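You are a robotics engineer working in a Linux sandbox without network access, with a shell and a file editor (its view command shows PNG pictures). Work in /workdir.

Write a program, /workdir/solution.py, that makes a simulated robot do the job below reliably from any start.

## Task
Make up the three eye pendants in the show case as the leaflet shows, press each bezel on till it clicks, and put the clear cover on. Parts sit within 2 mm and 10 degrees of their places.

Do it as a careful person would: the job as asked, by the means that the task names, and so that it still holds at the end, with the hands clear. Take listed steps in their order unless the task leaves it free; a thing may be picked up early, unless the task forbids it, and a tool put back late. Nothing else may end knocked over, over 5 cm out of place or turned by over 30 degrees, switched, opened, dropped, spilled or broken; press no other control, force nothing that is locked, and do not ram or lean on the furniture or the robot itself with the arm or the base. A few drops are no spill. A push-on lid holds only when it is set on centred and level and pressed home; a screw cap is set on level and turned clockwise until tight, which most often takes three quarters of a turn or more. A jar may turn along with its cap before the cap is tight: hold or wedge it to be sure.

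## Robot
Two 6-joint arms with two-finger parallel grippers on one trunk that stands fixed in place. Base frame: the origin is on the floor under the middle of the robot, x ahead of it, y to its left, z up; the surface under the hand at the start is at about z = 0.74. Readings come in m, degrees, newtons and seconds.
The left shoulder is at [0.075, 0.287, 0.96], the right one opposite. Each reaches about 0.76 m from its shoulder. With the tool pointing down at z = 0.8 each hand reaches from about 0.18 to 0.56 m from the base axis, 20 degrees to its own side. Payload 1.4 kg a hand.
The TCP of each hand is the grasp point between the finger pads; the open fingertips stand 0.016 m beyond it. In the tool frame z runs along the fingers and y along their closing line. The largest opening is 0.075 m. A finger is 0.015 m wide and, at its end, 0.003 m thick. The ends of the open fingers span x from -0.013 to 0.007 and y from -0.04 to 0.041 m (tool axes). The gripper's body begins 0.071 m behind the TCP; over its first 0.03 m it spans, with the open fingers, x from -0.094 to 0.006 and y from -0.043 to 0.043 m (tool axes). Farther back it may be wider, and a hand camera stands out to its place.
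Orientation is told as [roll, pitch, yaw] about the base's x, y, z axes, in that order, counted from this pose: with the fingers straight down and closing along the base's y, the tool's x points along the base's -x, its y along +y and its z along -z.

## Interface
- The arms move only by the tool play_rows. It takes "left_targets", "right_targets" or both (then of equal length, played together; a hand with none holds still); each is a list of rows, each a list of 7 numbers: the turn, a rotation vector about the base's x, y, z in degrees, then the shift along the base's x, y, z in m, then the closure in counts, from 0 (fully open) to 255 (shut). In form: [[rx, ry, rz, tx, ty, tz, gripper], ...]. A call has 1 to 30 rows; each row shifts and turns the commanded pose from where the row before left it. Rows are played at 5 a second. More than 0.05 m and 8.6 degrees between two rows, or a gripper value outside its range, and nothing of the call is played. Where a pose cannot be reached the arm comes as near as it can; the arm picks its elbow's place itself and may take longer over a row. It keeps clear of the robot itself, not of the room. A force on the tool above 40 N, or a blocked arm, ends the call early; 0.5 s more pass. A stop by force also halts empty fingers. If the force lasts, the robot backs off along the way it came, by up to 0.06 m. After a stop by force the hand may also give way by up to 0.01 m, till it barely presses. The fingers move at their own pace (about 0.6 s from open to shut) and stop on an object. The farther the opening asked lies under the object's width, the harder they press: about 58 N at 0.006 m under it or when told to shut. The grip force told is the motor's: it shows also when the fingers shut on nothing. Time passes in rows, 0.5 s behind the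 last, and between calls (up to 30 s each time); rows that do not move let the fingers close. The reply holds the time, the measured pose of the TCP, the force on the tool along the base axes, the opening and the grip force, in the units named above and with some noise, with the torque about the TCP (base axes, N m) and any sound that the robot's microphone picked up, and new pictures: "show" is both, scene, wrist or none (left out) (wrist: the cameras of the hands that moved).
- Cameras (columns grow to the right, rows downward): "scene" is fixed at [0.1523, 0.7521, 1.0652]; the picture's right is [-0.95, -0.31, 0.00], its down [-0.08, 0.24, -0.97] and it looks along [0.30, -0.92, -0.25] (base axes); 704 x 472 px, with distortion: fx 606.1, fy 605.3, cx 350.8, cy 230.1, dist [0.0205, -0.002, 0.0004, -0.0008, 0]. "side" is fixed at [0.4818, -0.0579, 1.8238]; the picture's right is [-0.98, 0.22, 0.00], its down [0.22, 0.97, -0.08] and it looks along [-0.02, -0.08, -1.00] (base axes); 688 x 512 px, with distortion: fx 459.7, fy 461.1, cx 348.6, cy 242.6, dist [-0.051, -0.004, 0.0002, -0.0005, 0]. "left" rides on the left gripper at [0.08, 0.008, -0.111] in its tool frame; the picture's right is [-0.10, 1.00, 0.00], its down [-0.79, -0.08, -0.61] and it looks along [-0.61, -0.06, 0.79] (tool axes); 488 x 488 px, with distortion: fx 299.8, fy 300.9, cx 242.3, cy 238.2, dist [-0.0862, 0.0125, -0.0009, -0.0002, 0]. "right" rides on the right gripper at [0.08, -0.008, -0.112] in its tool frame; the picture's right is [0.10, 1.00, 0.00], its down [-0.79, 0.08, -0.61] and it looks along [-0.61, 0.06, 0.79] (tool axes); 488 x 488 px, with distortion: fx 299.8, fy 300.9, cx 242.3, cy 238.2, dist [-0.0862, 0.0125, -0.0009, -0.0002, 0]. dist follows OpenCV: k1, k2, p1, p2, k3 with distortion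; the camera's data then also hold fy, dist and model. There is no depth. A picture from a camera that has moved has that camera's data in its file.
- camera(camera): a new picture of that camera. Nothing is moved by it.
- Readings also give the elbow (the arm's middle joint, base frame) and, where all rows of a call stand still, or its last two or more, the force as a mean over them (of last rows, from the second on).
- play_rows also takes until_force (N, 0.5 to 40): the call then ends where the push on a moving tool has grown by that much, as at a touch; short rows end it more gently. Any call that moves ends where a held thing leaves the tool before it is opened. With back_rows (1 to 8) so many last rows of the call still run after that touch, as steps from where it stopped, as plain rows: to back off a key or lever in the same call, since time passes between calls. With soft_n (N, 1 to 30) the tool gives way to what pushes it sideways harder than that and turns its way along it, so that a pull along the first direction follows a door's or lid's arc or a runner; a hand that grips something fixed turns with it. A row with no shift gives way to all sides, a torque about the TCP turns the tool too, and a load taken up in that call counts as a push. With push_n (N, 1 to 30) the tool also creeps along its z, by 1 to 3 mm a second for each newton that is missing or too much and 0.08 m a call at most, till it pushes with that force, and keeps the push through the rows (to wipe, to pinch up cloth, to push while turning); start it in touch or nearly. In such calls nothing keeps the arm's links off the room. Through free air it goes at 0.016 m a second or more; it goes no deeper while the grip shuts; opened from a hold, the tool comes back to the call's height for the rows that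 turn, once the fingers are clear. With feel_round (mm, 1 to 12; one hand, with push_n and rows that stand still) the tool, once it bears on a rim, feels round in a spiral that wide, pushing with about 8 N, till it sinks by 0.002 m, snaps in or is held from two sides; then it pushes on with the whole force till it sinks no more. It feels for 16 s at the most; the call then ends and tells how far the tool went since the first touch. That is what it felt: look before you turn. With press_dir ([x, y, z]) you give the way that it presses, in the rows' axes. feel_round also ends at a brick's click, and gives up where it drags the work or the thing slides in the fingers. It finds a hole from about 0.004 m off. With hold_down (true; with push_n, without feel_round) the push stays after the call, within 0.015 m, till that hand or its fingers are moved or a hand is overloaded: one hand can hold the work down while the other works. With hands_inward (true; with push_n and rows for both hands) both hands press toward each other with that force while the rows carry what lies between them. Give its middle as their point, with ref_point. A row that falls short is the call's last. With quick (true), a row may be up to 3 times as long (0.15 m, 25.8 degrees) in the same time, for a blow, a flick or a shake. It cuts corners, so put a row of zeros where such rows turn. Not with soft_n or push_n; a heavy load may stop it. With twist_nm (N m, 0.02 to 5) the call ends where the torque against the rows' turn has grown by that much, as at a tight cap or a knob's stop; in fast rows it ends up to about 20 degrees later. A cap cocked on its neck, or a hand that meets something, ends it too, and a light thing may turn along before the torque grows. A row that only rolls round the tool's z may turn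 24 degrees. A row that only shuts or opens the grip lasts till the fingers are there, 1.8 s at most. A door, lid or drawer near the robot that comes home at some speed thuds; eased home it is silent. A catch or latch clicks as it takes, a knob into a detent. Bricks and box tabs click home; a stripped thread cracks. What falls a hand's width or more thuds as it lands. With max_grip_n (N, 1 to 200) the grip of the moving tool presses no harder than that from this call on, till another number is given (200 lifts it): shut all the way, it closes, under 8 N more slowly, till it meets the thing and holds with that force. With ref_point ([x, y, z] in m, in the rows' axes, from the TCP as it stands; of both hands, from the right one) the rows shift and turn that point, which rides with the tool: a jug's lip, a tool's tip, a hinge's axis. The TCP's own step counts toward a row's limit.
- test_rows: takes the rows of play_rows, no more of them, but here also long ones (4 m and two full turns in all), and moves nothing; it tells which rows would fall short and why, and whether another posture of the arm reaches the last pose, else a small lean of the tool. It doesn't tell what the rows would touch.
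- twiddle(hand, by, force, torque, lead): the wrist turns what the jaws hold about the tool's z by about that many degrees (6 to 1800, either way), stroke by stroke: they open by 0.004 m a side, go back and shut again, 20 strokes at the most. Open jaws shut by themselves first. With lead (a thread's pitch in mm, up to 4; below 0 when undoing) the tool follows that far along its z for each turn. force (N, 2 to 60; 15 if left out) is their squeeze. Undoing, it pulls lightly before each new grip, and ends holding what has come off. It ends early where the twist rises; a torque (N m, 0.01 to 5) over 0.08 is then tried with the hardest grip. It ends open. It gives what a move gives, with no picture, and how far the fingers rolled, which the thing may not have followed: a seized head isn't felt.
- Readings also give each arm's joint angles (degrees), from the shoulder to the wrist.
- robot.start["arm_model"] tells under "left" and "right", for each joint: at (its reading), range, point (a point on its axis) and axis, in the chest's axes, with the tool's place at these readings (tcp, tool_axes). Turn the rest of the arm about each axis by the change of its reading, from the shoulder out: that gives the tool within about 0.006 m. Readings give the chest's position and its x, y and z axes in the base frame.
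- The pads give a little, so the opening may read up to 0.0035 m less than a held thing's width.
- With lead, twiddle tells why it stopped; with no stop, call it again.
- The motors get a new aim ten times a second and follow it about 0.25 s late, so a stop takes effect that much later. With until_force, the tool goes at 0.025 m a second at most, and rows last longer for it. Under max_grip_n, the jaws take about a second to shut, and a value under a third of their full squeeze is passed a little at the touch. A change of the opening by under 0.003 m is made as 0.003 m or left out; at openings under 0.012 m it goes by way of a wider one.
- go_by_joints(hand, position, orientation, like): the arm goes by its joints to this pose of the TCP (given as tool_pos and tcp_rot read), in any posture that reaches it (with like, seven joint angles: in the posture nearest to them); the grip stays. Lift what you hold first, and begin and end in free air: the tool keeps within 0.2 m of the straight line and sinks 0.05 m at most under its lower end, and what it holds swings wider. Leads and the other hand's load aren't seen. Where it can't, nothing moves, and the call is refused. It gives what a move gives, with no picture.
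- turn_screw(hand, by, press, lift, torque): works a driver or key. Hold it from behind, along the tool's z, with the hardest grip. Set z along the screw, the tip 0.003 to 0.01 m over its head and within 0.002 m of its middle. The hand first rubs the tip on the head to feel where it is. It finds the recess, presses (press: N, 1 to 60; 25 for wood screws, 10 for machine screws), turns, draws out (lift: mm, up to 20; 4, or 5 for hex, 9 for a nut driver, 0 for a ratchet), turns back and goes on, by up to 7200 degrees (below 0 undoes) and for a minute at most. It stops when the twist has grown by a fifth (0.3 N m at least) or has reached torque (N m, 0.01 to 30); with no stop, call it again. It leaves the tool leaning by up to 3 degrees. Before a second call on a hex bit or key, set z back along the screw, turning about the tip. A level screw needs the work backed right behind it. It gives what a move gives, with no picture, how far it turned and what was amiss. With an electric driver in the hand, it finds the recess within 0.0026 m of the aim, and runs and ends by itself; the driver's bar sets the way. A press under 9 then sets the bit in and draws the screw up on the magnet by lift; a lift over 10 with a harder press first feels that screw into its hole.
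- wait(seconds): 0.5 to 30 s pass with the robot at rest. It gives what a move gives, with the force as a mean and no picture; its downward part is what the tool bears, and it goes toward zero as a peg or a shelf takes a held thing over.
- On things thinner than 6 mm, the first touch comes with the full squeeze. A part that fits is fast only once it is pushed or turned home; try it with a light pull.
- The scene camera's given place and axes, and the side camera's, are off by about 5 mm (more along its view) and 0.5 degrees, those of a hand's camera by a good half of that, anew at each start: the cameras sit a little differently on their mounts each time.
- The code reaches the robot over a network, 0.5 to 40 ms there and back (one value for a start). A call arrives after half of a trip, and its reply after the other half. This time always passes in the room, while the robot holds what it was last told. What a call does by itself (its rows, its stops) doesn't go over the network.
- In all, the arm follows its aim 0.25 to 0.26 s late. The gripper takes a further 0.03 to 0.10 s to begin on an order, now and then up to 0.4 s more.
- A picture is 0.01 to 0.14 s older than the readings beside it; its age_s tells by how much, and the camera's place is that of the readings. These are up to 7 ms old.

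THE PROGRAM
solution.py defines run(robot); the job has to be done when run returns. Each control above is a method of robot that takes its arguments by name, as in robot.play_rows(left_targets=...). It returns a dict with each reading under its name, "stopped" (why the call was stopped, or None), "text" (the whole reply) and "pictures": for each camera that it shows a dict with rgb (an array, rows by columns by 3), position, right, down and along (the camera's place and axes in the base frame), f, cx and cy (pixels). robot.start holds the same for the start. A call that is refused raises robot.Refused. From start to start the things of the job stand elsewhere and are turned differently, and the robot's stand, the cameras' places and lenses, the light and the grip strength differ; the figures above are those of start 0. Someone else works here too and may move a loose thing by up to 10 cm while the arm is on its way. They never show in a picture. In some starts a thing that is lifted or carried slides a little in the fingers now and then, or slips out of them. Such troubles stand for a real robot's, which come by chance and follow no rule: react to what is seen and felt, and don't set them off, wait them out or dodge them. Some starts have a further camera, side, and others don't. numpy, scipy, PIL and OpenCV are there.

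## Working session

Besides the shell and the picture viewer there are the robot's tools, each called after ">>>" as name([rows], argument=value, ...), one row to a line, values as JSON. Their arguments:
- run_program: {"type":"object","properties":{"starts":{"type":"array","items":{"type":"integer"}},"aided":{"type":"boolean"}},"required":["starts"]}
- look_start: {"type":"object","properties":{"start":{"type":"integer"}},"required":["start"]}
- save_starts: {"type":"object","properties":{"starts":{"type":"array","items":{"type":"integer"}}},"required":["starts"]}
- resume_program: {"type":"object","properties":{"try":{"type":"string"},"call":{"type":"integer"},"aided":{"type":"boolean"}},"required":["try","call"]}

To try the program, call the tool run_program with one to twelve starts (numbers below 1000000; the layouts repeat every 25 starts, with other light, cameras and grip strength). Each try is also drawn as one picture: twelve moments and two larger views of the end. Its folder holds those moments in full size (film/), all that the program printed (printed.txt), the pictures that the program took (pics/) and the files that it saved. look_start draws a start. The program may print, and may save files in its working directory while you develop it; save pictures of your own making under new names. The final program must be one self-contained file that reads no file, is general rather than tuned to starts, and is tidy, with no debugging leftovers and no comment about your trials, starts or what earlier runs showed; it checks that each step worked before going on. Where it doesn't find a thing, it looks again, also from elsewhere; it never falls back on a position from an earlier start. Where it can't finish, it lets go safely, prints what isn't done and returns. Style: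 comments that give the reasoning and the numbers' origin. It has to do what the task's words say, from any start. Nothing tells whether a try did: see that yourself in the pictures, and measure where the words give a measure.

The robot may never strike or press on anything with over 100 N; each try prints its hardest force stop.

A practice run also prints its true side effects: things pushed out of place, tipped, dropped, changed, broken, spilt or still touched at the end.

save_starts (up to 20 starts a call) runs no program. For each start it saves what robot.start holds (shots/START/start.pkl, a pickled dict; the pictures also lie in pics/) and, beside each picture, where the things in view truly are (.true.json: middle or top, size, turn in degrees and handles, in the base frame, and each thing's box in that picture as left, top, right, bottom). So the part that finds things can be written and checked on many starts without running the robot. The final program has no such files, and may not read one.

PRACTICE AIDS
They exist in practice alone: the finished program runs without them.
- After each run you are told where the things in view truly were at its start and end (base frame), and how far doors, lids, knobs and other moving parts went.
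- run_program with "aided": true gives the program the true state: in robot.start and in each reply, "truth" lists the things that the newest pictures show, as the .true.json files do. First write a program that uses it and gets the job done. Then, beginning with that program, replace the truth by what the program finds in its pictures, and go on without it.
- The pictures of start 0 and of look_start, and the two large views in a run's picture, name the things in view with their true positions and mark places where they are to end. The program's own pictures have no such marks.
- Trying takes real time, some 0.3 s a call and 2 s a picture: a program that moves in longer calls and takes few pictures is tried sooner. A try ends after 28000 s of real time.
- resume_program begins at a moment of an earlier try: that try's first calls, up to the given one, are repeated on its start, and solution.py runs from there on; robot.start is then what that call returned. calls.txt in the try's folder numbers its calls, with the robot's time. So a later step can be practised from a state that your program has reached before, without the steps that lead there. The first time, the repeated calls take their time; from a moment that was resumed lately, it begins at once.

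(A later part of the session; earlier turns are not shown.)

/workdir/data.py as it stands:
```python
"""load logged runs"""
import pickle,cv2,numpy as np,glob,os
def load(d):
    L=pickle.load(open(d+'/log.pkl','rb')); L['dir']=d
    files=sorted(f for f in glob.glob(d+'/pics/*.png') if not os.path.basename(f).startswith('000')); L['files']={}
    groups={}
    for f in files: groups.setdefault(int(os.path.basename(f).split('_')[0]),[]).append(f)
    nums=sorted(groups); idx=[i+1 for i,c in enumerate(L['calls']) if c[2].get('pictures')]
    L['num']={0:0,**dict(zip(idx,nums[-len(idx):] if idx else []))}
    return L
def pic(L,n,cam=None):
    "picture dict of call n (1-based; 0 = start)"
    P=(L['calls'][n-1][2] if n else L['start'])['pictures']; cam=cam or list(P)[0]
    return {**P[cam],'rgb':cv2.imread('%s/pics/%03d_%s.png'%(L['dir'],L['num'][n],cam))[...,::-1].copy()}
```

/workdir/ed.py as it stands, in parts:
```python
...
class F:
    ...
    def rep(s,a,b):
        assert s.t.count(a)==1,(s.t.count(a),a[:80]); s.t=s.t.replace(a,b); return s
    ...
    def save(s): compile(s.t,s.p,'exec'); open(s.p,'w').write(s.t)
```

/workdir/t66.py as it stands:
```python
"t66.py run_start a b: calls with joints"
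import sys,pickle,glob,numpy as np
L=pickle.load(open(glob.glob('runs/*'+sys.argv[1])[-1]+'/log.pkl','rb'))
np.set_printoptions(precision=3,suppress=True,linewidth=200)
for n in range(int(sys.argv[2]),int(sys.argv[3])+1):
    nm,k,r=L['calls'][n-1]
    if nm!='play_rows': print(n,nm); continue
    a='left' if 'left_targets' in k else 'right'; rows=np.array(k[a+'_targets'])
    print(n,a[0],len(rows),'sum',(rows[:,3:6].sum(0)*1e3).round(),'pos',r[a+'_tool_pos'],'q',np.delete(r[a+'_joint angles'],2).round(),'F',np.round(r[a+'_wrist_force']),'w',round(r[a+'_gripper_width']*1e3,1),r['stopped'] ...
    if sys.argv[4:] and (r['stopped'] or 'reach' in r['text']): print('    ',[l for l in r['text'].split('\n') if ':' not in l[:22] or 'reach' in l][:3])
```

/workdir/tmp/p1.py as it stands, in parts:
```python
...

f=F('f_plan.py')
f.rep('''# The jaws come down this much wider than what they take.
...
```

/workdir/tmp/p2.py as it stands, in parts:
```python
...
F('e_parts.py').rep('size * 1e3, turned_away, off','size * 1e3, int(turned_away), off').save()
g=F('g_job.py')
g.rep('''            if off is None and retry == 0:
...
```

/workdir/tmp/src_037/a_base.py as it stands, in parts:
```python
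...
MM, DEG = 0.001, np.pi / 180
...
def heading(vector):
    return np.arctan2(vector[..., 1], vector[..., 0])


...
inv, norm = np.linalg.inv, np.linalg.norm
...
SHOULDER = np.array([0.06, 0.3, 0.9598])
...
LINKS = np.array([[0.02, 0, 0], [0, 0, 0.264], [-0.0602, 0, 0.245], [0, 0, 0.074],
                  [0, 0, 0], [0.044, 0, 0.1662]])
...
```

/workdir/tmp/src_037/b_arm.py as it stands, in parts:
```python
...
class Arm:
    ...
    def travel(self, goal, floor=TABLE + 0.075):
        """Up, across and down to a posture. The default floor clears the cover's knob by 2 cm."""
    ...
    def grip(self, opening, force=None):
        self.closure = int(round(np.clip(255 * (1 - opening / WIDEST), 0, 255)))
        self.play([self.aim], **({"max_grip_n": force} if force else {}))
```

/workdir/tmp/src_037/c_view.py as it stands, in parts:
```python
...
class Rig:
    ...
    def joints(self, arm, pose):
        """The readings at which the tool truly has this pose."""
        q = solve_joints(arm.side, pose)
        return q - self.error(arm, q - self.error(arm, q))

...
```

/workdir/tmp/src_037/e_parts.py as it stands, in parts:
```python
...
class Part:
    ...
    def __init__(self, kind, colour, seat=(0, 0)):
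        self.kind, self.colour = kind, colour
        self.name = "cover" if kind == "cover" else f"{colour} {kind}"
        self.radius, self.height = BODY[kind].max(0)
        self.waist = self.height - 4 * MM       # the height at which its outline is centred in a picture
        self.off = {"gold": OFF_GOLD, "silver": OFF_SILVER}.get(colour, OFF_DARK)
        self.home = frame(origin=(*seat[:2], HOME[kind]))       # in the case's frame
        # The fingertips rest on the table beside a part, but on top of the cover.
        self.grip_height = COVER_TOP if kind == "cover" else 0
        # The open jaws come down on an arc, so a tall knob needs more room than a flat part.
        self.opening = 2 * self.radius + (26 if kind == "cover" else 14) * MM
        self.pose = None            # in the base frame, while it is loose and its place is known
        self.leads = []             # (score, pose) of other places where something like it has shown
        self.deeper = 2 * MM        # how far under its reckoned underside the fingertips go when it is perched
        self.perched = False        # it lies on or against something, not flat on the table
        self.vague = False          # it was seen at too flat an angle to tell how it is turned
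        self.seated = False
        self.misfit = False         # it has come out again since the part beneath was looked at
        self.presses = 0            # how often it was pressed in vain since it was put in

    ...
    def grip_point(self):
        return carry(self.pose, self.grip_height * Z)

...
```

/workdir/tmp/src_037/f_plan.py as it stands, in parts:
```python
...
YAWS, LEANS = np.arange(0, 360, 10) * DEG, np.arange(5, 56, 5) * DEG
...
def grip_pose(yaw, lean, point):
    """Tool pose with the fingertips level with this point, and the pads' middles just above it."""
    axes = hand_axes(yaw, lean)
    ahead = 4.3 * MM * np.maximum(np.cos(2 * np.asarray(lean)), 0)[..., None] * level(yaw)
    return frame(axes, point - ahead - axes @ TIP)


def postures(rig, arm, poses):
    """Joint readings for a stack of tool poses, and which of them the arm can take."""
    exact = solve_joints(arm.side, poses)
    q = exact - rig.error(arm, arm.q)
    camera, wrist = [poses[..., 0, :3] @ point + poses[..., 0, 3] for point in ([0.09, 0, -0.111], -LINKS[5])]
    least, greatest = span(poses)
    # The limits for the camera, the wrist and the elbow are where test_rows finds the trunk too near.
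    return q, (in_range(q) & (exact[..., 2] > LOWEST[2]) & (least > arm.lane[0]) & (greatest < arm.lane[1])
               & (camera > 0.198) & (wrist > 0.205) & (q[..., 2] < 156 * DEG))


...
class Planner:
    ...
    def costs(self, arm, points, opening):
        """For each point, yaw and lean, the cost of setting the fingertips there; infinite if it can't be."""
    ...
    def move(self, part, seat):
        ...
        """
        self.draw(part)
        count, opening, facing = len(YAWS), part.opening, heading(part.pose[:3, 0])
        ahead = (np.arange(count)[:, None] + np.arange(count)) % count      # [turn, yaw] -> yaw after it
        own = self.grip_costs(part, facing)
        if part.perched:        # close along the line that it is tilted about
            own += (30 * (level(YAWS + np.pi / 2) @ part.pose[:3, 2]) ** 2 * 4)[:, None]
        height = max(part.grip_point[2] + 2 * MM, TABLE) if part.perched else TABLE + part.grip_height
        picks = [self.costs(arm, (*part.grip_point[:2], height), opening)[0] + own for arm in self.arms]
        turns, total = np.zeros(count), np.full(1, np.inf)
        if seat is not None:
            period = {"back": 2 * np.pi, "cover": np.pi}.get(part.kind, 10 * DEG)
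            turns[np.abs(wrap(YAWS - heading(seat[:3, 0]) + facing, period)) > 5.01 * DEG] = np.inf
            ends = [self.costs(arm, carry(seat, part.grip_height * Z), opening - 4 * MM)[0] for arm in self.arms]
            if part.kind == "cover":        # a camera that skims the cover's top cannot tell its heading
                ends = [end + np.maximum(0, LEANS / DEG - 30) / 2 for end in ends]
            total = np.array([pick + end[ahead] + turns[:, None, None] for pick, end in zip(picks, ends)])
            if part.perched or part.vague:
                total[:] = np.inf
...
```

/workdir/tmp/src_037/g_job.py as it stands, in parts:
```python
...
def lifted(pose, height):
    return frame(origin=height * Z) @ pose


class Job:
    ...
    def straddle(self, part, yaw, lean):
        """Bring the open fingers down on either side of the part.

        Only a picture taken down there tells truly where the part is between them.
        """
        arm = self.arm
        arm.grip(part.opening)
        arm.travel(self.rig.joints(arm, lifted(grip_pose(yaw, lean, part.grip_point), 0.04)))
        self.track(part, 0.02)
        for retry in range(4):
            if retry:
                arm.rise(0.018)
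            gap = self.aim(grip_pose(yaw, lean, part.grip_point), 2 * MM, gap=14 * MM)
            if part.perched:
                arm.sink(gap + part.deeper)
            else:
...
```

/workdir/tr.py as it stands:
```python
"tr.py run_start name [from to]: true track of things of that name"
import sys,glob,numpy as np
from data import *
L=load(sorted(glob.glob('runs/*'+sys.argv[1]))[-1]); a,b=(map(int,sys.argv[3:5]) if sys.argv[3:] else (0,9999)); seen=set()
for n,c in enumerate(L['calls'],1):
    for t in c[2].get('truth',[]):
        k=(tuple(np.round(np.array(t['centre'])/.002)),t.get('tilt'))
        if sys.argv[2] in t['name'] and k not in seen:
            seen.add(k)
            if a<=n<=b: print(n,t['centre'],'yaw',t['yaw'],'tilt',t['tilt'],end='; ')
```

```bash
cd /workdir && python t66.py 037_start157 403 412;  python t66.py 037_start157 428 435; python t66.py 037_start157 441 448; python tr.py 037_start157 'bezel silver' 385 450; grep -n "aim" runs/037_start157/out.txt | awk -F: '$2+0>=393 && $2+0<=398' ; ls runs/037_start157; cat runs/037_start157/printed.txt | tail -5
```

```text
403 r 1 sum [0. 0. 0.] pos [0.3122, -0.1958, 0.8342] q [ 22.  20. 116.  46.  91.   4.] F [-0.  0. -0.] w 54.6  
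404 r 15 sum [-14. -13. -42.] pos [0.2973, -0.2091, 0.792] q [ 24.  10. 140.  22. 109.  65.] F [-0. -1. -0.] w 54.6  
405 camera
406 r 6 sum [ 12.   4. -23.] pos [0.3081, -0.2051, 0.7688] q [ 24.  15. 142.  12. 109.  65.] F [ 0.  0. -1.] w 54.6  
407 r 4 sum [-15.  -7. -20.] pos [0.3075, -0.2061, 0.7643] q [ 24.  17. 141.  13. 109.  65.] F [-3.  2. 16.] w 54.6  
408 r 4 sum [3. 1. 4.] pos [0.3074, -0.2056, 0.7645] q [ 24.  17. 141.  13. 109.  65.] F [-2. -1. 12.] w 54.6  
409 camera
410 r 4 sum [-3. -1. -4.] pos [0.3074, -0.2059, 0.7643] q [ 24.  17. 141.  13. 109.  65.] F [-1.  1. 16.] w 54.6  
411 r 4 sum [3. 1. 4.] pos [0.3074, -0.2051, 0.7647] q [ 25.  17. 141.  13. 109.  65.] F [ 0.  2. 14.] w 54.6  
412 camera
428 r 5 sum [12.  3. 30.] pos [0.3087, -0.2075, 0.7839] q [ 18.  13. 139.  20.  72. -69.] F [-1. -1.  1.] w 54.8  
429 r 6 sum [ -2.   1. -16.] pos [0.3049, -0.2078, 0.7665] q [ 18.  16. 141.  15.  72. -69.] F [ 1. -1. -0.] w 54.8  
430 r 4 sum [-16.  -5. -20.] pos [0.3044, -0.2081, 0.7644] q [ 18.  17. 140.  16.  72. -69.] F [-1. -2. 18.] w 54.6  
431 r 4 sum [5. 2. 6.] pos [0.3046, -0.2078, 0.7647] q [ 18.  17. 140.  16.  72. -69.] F [-0. -2. 13.] w 54.6  
432 camera
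433 r 4 sum [-3. -1. -4.] pos [0.3044, -0.2076, 0.7645] q [ 18.  18. 140.  16.  72. -69.] F [-1. -2. 16.] w 54.6  
434 r 4 sum [3. 1. 3.] pos [0.3047, -0.2078, 0.7647] q [ 18.  17. 140.  16.  72. -69.] F [-1. -1. 14.] w 54.6  
435 camera
441 r 1 sum [0. 0. 0.] pos [0.2999, -0.1956, 0.8318] q [ 24.  14. 124.  39.  91.   4.] F [ 0.  0. -0.] w 54.8  
442 r 20 sum [  1. -14. -38.] pos [0.3003, -0.2083, 0.7951] q [ 25.  14. 134.  36. 111.  97.] F [ 0. -0. -0.] w 54.8  
443 camera
444 r 6 sum [  9.   3. -25.] pos [0.3082, -0.2051, 0.7703] q [ 25.  18. 137.  25. 111.  97.] F [ 0. -0.  0.] w 54.8  
445 r 4 sum [-15.  -7. -20.] pos [0.2977, -0.2098, 0.7564] q [ 25.  21. 137.  25. 111.  97.] F [-2. -1.  6.] w 54.6  
446 r 4 sum [-2. -1. -2.] pos [0.2978, -0.2101, 0.7564] q [ 25.  21. 137.  25. 111.  97.] F [-2. -0.  9.] w 54.6  
447 camera
448 r 1 sum [0. 0. 0.] pos [0.2999, -0.2093, 0.756] q [ 25.  21. 137.  25. 111.  97.] F [-0.  0.  7.] w 39.4  
277:396     aim 0 [ 0.93 -0.72] 13.71 first
calls.txt
film
film.png
log.pkl
out.txt
pics
printed.txt
solution.py
The three pendants are made up and the cover is on.
```

```bash
cd /workdir && python - <<'E'
from ed import F
F('f_plan.py').rep('''def postures(rig, arm, poses):''','''def wider(arm, part, yaw):
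    """How much farther than usual the jaws have to open round a part at this yaw.

    The shoulder lowers them on an arc, which is steep only far out; they have to pass the part's top by 4.5 mm.
    """
    out = part.grip_point - SHOULDER * [1, arm.side, 1]
    slant = np.abs(out[2] / (norm(out[:2]) - LINKS[0, 0]) * np.sin(yaw - heading(out)))
    return np.maximum(0, 2 * (part.radius + slant * (part.height - part.grip_height) + 4.5 * MM) - part.opening)


def postures(rig, arm, poses):''').rep('''        picks = [self.costs(arm, (*part.grip_point[:2], height), opening)[0] + own for arm in self.arms]
''','''        picks = [self.costs(arm, (*part.grip_point[:2], height), opening)[0] + own
                 + (wider(arm, part, YAWS)[:, None] / (8 * MM)) ** 2 for arm in self.arms]
''').save()
F('g_job.py').rep('''        arm.grip(part.opening)
        arm.travel(self.rig.joints(arm, lifted(grip_pose(yaw, lean, part.grip_point), 0.04)))''','''        arm.grip(part.opening + wider(arm, part, yaw))
        arm.travel(self.rig.joints(arm, lifted(grip_pose(yaw, lean, part.grip_point), 0.04)))''').save()
E
sed -i 's/# The open jaws come down on an arc, so a tall knob needs more room than a flat part./# The open jaws come down on an arc, so a tall knob gets more room than a flat part./' src/e_parts.py
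python build.py && cat src/c_view.py | sed -n 1,313p
```

```text
# ---------------------------------------------------------------- where the hands truly are

class Rig:
    """Kalman filter for what the readings do not show, and for the place of the case.

    For each arm it holds the joints' zero errors, their give under the arm's own weight and the
    camera's shift on its mount. Pictures of the case and of the fingertips correct them.
    """
    ZERO, GIVE, MOUNT = slice(0, 6), slice(6, 12), slice(12, 18)
    # Sizes of these errors, from a calibration of the arms against the case.
    USUAL_GIVE = np.array([0, 0.07, 0, 0.55, 1.2, 0]) * DEG
    SPREAD = np.r_[np.array([0.8, 1.5, 1.4, 1.4, 1.9, 2.7, 0, 0.05, 0.1, 0.2, 0.9, 0]) * DEG,
                   [0.3 * DEG] * 3, [4 * MM] * 3]
    PLAY = 0.14 * DEG
    # Rough masses of the links behind joints 2 to 6, and their middles in the links' frames.
    MASSES = [(1.3, (0, 0, 0.13)), (1.0, (-0.03, 0, 0.12)), (0.45, (0, 0, 0.05)),
              (0.4, (0, 0, 0)), (0.7, (0.004, 0, 0.066))]

    def __init__(self, robot, arms):
        self.state = np.r_[np.tile(np.r_[np.zeros(6), self.USUAL_GIVE, np.zeros(6)], 2), np.zeros(3)]
        self.doubt = np.diag(np.r_[self.SPREAD, self.SPREAD, np.zeros(3)] ** 2)
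        self.mounts = {}
        self.contents = []      # hulls of what lies in the case, in its frame
        for arm in arms:
            arm.true_pose = functools.partial(self.tool, arm)
            picture = robot.start["pictures"][arm.name]
            axes = Rotation.from_matrix(np.array([picture[k] for k in ("right", "down", "along")]).T)
            self.mounts[arm] = inv(tool_pose(arm.side, arm.q)) @ frame(axes.as_matrix(), picture["position"])

    def own(self, arm):
        return self.state[:18] if arm.side > 0 else self.state[18:36]

    def error(self, arm, q):
        """How far each joint truly is from its reading."""
        frames = link_frames(arm.side, q)[:6]
        middles = np.array([carry(f, middle) for f, (_, middle) in zip(frames[1:], self.MASSES)])
        weights = np.outer([mass for mass, _ in self.MASSES], -9.81 * Z)
        moments = np.cumsum(np.cross(middles, weights)[::-1], 0)[::-1]
        moments -= np.cross([f[:3, 3] for f in frames[1:]], np.cumsum(weights[::-1], 0)[::-1])
        torque = np.r_[0, [m @ f[:3, :3] @ axis for m, f, axis in zip(moments, frames[1:], JOINT_AXES[1:])]]
        return self.own(arm)[self.ZERO] + self.own(arm)[self.GIVE] * torque

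    def tool(self, arm, q=None):
        q = arm.q if q is None else q
        return tool_pose(arm.side, q + self.error(arm, q))

    def joints(self, arm, pose):
        """The readings at which the tool truly has this pose."""
        q = solve_joints(arm.side, pose)
        return q - self.error(arm, q - self.error(arm, q))

    def mount(self, arm):
        return self.mounts[arm] @ small(self.own(arm)[self.MOUNT])

    def camera(self, arm, q):
        return self.tool(arm, q) @ self.mount(arm)

    @property
    def case(self):
        """The case's frame: on the table under its middle, x along it, the rings' gaps toward +y."""
        x, y, yaw = self.state[36:]
        return frame(turn(Z, yaw), (x, y, TABLE))

    def put_case(self, pose):
        """Start afresh on the case, at about this pose."""
        self.state[36:] = *pose[:2, 3], heading(pose[:3, 0])
        self.doubt[36:], self.doubt[:, 36:] = 0, 0
        self.loosen_case(0.05, 15 * DEG)

    def loosen_case(self, shift, twist):
        self.doubt[36:, 36:] += np.diag(np.square([shift, shift, twist]))

    def slope(self, miss):
        """Derivative of miss() by the state."""
        base, columns = miss(), []
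        for k in range(len(self.state)):
            self.state[k] += 1e-6
            columns.append((miss() - base) / 1e-6)
            self.state[k] -= 1e-6
        return np.array(columns).T

    def surprise(self, miss, noise):
        """How far a measurement lies from what is expected, in standard deviations."""
        slope, off = self.slope(miss), miss()
        return np.sqrt(off @ inv(slope @ self.doubt @ slope.T + noise) @ off)

    def learn(self, miss, noise):
        """Take in a measurement: miss() is zero but for noise of this covariance."""
        before = self.state.copy()
        for _ in range(2):
            slope = self.slope(miss)
            gain = self.doubt @ slope.T @ inv(slope @ self.doubt @ slope.T + noise)
            self.state = before - gain @ (miss() + slope @ (before - self.state))
        self.doubt -= gain @ slope @ self.doubt

    def touch(self, arm, height):
        """The fingertips rest on something at this height."""
        measurement = (lambda: np.array([arm.tip_height() - height])), np.eye(1) * (1.2 * MM) ** 2
        if self.surprise(*measurement) < 4:
            self.learn(*measurement)

    def play(self, arm, q, pose):
        """Covariance that the joints' play gives to a pose seen from the hand, in that pose's axes."""
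        effect = np.kron(np.eye(2), pose[:3, :3].T) @ jacobian(
            arm.side, q, (inv(self.tool(arm, q)) @ pose)[:3, 3])
        return effect @ effect.T * self.PLAY**2


# ---------------------------------------------------------------- pictures

TABLE_COLOUR = np.array([0.8, 0.9, 1.0], np.float32)


class View:
    """A picture of a hand's camera, scaled so that the blue-grey table has TABLE_COLOUR."""

    def __init__(self, rig, arm, picture):
        self.rig, self.arm, self.q, self.opening = rig, arm, arm.q.copy(), arm.opening
        self.focal = np.array([picture["f"], picture.get("fy", picture["f"])])
        self.centre = np.array([picture["cx"], picture["cy"]])
        self.dist = np.array(picture.get("dist", np.zeros(5)), float)
        rgb = picture["rgb"].astype(np.float32)
        self.size = np.array(rgb.shape[1::-1])
        self.hand = self.hand_mask()
        # The table is the bluest large thing in sight.
        colours = cv2.blur(rgb, (5, 5))[~self.hand][::7]
        colours = colours[colours[:, 2] > 0.5 * np.percentile(colours[:, 2], 90)]
        blueness = np.log((colours[:, 2] + 1) / (colours[:, 0] + 1))
        table = np.median(colours[blueness > np.percentile(blueness, 93) - 0.15], 0)
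        self.image = rgb * (TABLE_COLOUR / np.maximum(table, 1))
        # The limits lie round each material's measured colour, with room for warm and cold light.
        red, green, blue = np.moveaxis(np.maximum(cv2.GaussianBlur(self.image, None, 0.6), 0.004), -1, 0)
        blueness = np.log(blue / red)
        around = cv2.medianBlur(np.uint8(np.clip(blueness + 0.5, 0, 1)[::4, ::4] * 255), 41) / 255 - 0.5
        grey = (blueness > -0.6) & (red > 0.3)
        self.has = {
            "table": (blueness > -0.08) & (blueness < 0.6) & (green < 1.1 * blue) & (blue > 0.3),
            "red": (red > 2.4 * green + 0.02) & (red > 1.8 * blue),
            "gold": (green > 0.5 * red) & (green < red) & (blue < 0.45 * red) & (red > 0.2),
            "silver": grey & (cv2.resize(around, rgb.shape[1::-1]) - blueness > 0.08),
            "black": np.maximum(red, blue) < 0.27,
            "green": (green > 1.15 * red) & (green > 1.15 * blue) & (green > 0.1),
            "blue": (blue > 1.75 * red) & (blue > 0.2),
            "orange": (green > 0.35 * red) & (green < 0.76 * red) & (blue < 0.32 * red) & (red > 0.25)}
        # Against the case, gold has to be told from brass and black from dark red, but all grey is silver.
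        self.has_on_case = self.has | {
            "gold": (green > 0.62 * red) & (green < 0.92 * red) & (blue < 0.36 * red) & (red > 0.2),
            "silver": grey,
            "black": (np.maximum(red, blue) < 0.25) & (red < 2 * blue + 0.03)}

    @property
    def pose(self):
        return self.rig.camera(self.arm, self.q)

    def pixels(self, points):
        """Pixels of points in the camera's frame."""
        flat = np.clip(points[..., :2] / np.maximum(points[..., 2:], 1e-3), -1.4, 1.4)
        x, y, r2 = flat[..., 0], flat[..., 1], (flat**2).sum(-1)
        k1, k2, p1, p2, k3 = self.dist
        bulge = 1 + r2 * (k1 + r2 * (k2 + r2 * k3))
        return np.stack([x * bulge + 2 * p1 * x * y + p2 * (r2 + 2 * x * x),
                         y * bulge + p1 * (r2 + 2 * y * y) + 2 * p2 * x * y], -1) * self.focal + self.centre

    def sample(self, pixels, image=None):
        return cv2.remap(self.image if image is None else image, np.float32(pixels), None,
                         cv2.INTER_CUBIC, borderMode=cv2.BORDER_REPLICATE)

    def share(self, pixels, mask):
        """A mask's value at these pixels, from 0 to 1; 0 where the picture does not show them."""
        return cv2.remap(np.float32(mask & ~self.hand), np.float32(pixels), None, cv2.INTER_LINEAR)

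    def shows(self, pixels, hidden=None):
        """Whether these pixels are in the picture and not hidden (by the hand, if no mask is given)."""
        at = np.clip(np.round(pixels).astype(int), 0, self.size - 1)
        hidden = self.hand if hidden is None else hidden
        return ((pixels > 2) & (pixels < self.size - 3)).all(-1) & ~hidden[at[..., 1], at[..., 0]]

    def covered(self, shapes, margin):
        """Mask of these convex shapes (each a set of points in the camera's frame), widened by pixels."""
        mask = np.zeros(self.size[::-1], np.uint8)
        for points in shapes:
            cv2.fillConvexPoly(mask, cv2.convexHull(np.round(self.pixels(points)).astype(np.int32)), 1)
        return cv2.dilate(mask, np.ones((2 * margin + 1,) * 2)) > 0

    def hand_mask(self):
        fingers = hand_outline(self.opening + 1e-4)
        fingers = fingers[fingers[:, 0] < 0.01]
        body = [(x, y, z) for x in (-0.094, 0.008) for y in (-0.075, 0.075) for z in (-0.052, -0.11)]
        shapes = (fingers[fingers[:, 1] < 0], fingers[fingers[:, 1] > 0], body)
        return self.covered([carry(inv(self.rig.mount(self.arm)), shape) for shape in shapes], 2)

    def from_above(self, plane, shape, step):
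        """Pixels of a grid on this plane's x and y, with the plane's origin in its middle."""
        rows, columns = [(np.arange(count) - count // 2) * step for count in shape]
        seen = inv(self.pose) @ plane
        return np.float32(self.pixels(
            seen[:3, 3] + rows[:, None, None] * seen[:3, 0] + columns[:, None] * seen[:3, 1]))

    def find_edges(self, pixels, normals, colours, reach):
        """The strongest edge within reach pixels of each point, across its line, and its strength.

        A row of colours weighs red, green and blue to something that rises along the normal;
        a row of zeros stands for any change.
        """
        steps = np.arange(-reach - 1.5, reach + 1.6, 0.5)
        line = pixels[:, None] + steps[:, None] * normals[:, None]
        beside = normals[:, None, ::-1] * [1, -1]
        profile = (self.sample(line - beside) + self.sample(line) + self.sample(line + beside)) / 3
        change, steps = profile[:, 4:] - profile[:, :-4], steps[2:-2]
        rise = np.where(colours.any(1)[:, None], (change * colours[:, None]).sum(-1), norm(change, axis=-1))
        peaks = (rise[:, 1:-1] >= rise[:, :-2]) & (rise[:, 1:-1] >= rise[:, 2:])
        best = np.argmax(peaks * rise[:, 1:-1] * np.exp(-0.7 * (steps[1:-1] / reach) ** 2), 1)
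        each = np.arange(len(best))
        before, top, after = (rise[each, best + k] for k in range(3))
        finer = np.clip((before - after) / np.minimum(2 * (before - 2 * top + after), -1e-6), -1, 1)
        return pixels + (steps[best + 1] + 0.5 * finer)[:, None] * normals, top * peaks[each, best]


class Fit:
    """A model's edges fitted to a view, starting from a pose (base frame) with this covariance.

    edges(eye) gives points, their lines' directions and colour weights in the model's frame, as seen
    from eye. The search narrows through reaches (pixels). Results: pose, info (inverse covariance
    from the picture alone), count of points in sight, and share of those that lie on an edge.
    """
    # Neighbouring points err alike, so each counts as less sure than its 0.25 pixel of scatter.
    NOISE = 1.0

    def __init__(self, view, edges, pose, doubt, reaches, hidden=None, faint=0.035):
        camera = view.pose
        start = seen = inv(camera) @ pose
        prior = inv(doubt + 1e-12 * np.eye(6))
        for reach in reaches:
            points, lines, colours = edges(inv(seen)[:3, 3])
            pixels = view.pixels(carry(seen, points))
            motion = (view.pixels(carry(seen, points + 1e-5 * np.eye(3)[:, None])) - pixels) / 1e-5
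            along = np.einsum("kni,nk->ni", motion, lines)
            normals = along[:, ::-1] * [-1, 1] / (norm(along, axis=1)[:, None] + 1e-12)
            hits, strength = view.find_edges(pixels, normals, colours, reach)
            sight = view.shows(pixels, hidden)
            used = sight & view.shows(hits, hidden) & (strength > faint)
            across = np.einsum("kni,ni->nk", motion, normals)
            slope = np.hstack([np.cross(points, across), across])
            miss = offset = ((hits - pixels) * normals).sum(1)
            strayed = prior @ twist_of(inv(start) @ seen)
            for _ in range(5):
                weight = used / (1 + (miss / (0.25 * reach)) ** 2) / self.NOISE**2
                self.info = slope.T @ (slope * weight[:, None])
                step = np.linalg.solve(self.info + prior, slope.T @ (weight * offset) - strayed)
                miss = offset - slope @ step
            seen = seen @ small(step)
        self.pose, self.seen = camera @ seen, seen
        self.count = sight.sum()
        self.share = (used & (np.abs(miss) < 0.8)).sum() / max(self.count, 1)
        self.trace = pixels, used, miss, sight  #DBG


def spread(tilt, twist, across, up):
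    """Covariance of a pose whose z stands upright."""
    return np.diag(np.square([tilt, tilt, twist, across, across, up]))


def outline(circles, angles, eye, side):
    """Points and directions of the outline that circles (radius, height) round z have from eye.

    side is 1 for the outline of a body and -1 for that of a hole through it.
    """
    circles, out = np.asarray(circles), level(angles)
    points = out[:, None] * circles[:, :1] + Z * circles[:, 1:]
    rays = points - eye
    best = np.argmax(side * np.arctan2((rays * out[:, None]).sum(-1), -rays[..., 2]), 1)
    return points[np.arange(len(angles)), best], level(angles + np.pi / 2)


def box_sides(half, counts):
    """Points along a level rectangle, their lines' directions and the outward normals."""
    parts = []
    for k, out in enumerate(level(np.arange(4) * np.pi / 2)):
        line = np.cross(Z, out)
        offsets = np.linspace(-1, 1, counts[1 - k % 2]) * (half[1 - k % 2] - 0.004)
        points = out * half[k % 2] + np.outer(offsets, line)
        parts.append(np.stack(np.broadcast_arrays(points, line, out)))
    return np.concatenate(parts, 1)


def box_corners(half, low, high):
    return np.array([(x * half[0], y * half[1], z) for x in (-1, 1) for y in (-1, 1) for z in (low, high)])


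def find_fingertips(rig, arm, views):
    """Correct the camera's mount by the open fingertips, which are dark in every view."""
    brightest = np.percentile([view.image.mean(2) for view in views], 70, axis=0).astype(np.float32)
    # The corner that shows stands 2.4 mm short of where the finger touches.
    tips = TIP - 2.4 * MM * Z + np.outer([-1, 1], Y) * (views[0].opening / 2 + 1.5 * MM)

    def expected():
        return views[0].pixels(carry(inv(rig.mount(arm)), tips))

    found = []
    for corner in expected() - 35:
        grid = np.stack(np.meshgrid(*np.arange(280)[None] / 4 + corner[:, None]), -1)
        patch = views[0].sample(grid, brightest)
        dark = patch < (np.percentile(patch, 2) + np.median(patch[:40])) / 2
        _, labels = cv2.connectedComponents(dark.astype(np.uint8))
        if not dark[-1].any():
            raise Trouble(f"the {arm.name} camera does not show the fingertips")
        rows, columns = np.nonzero(labels == np.argmax(np.bincount(labels[-1][dark[-1]])))
        found.append(corner + np.array([columns[rows < rows.min() + 10].mean(), rows.min()]) / 4)
    rig.learn(lambda: (expected() - found).ravel(), np.eye(4) * 0.3**2)
    for view in views:
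        view.hand = view.hand_mask()
```

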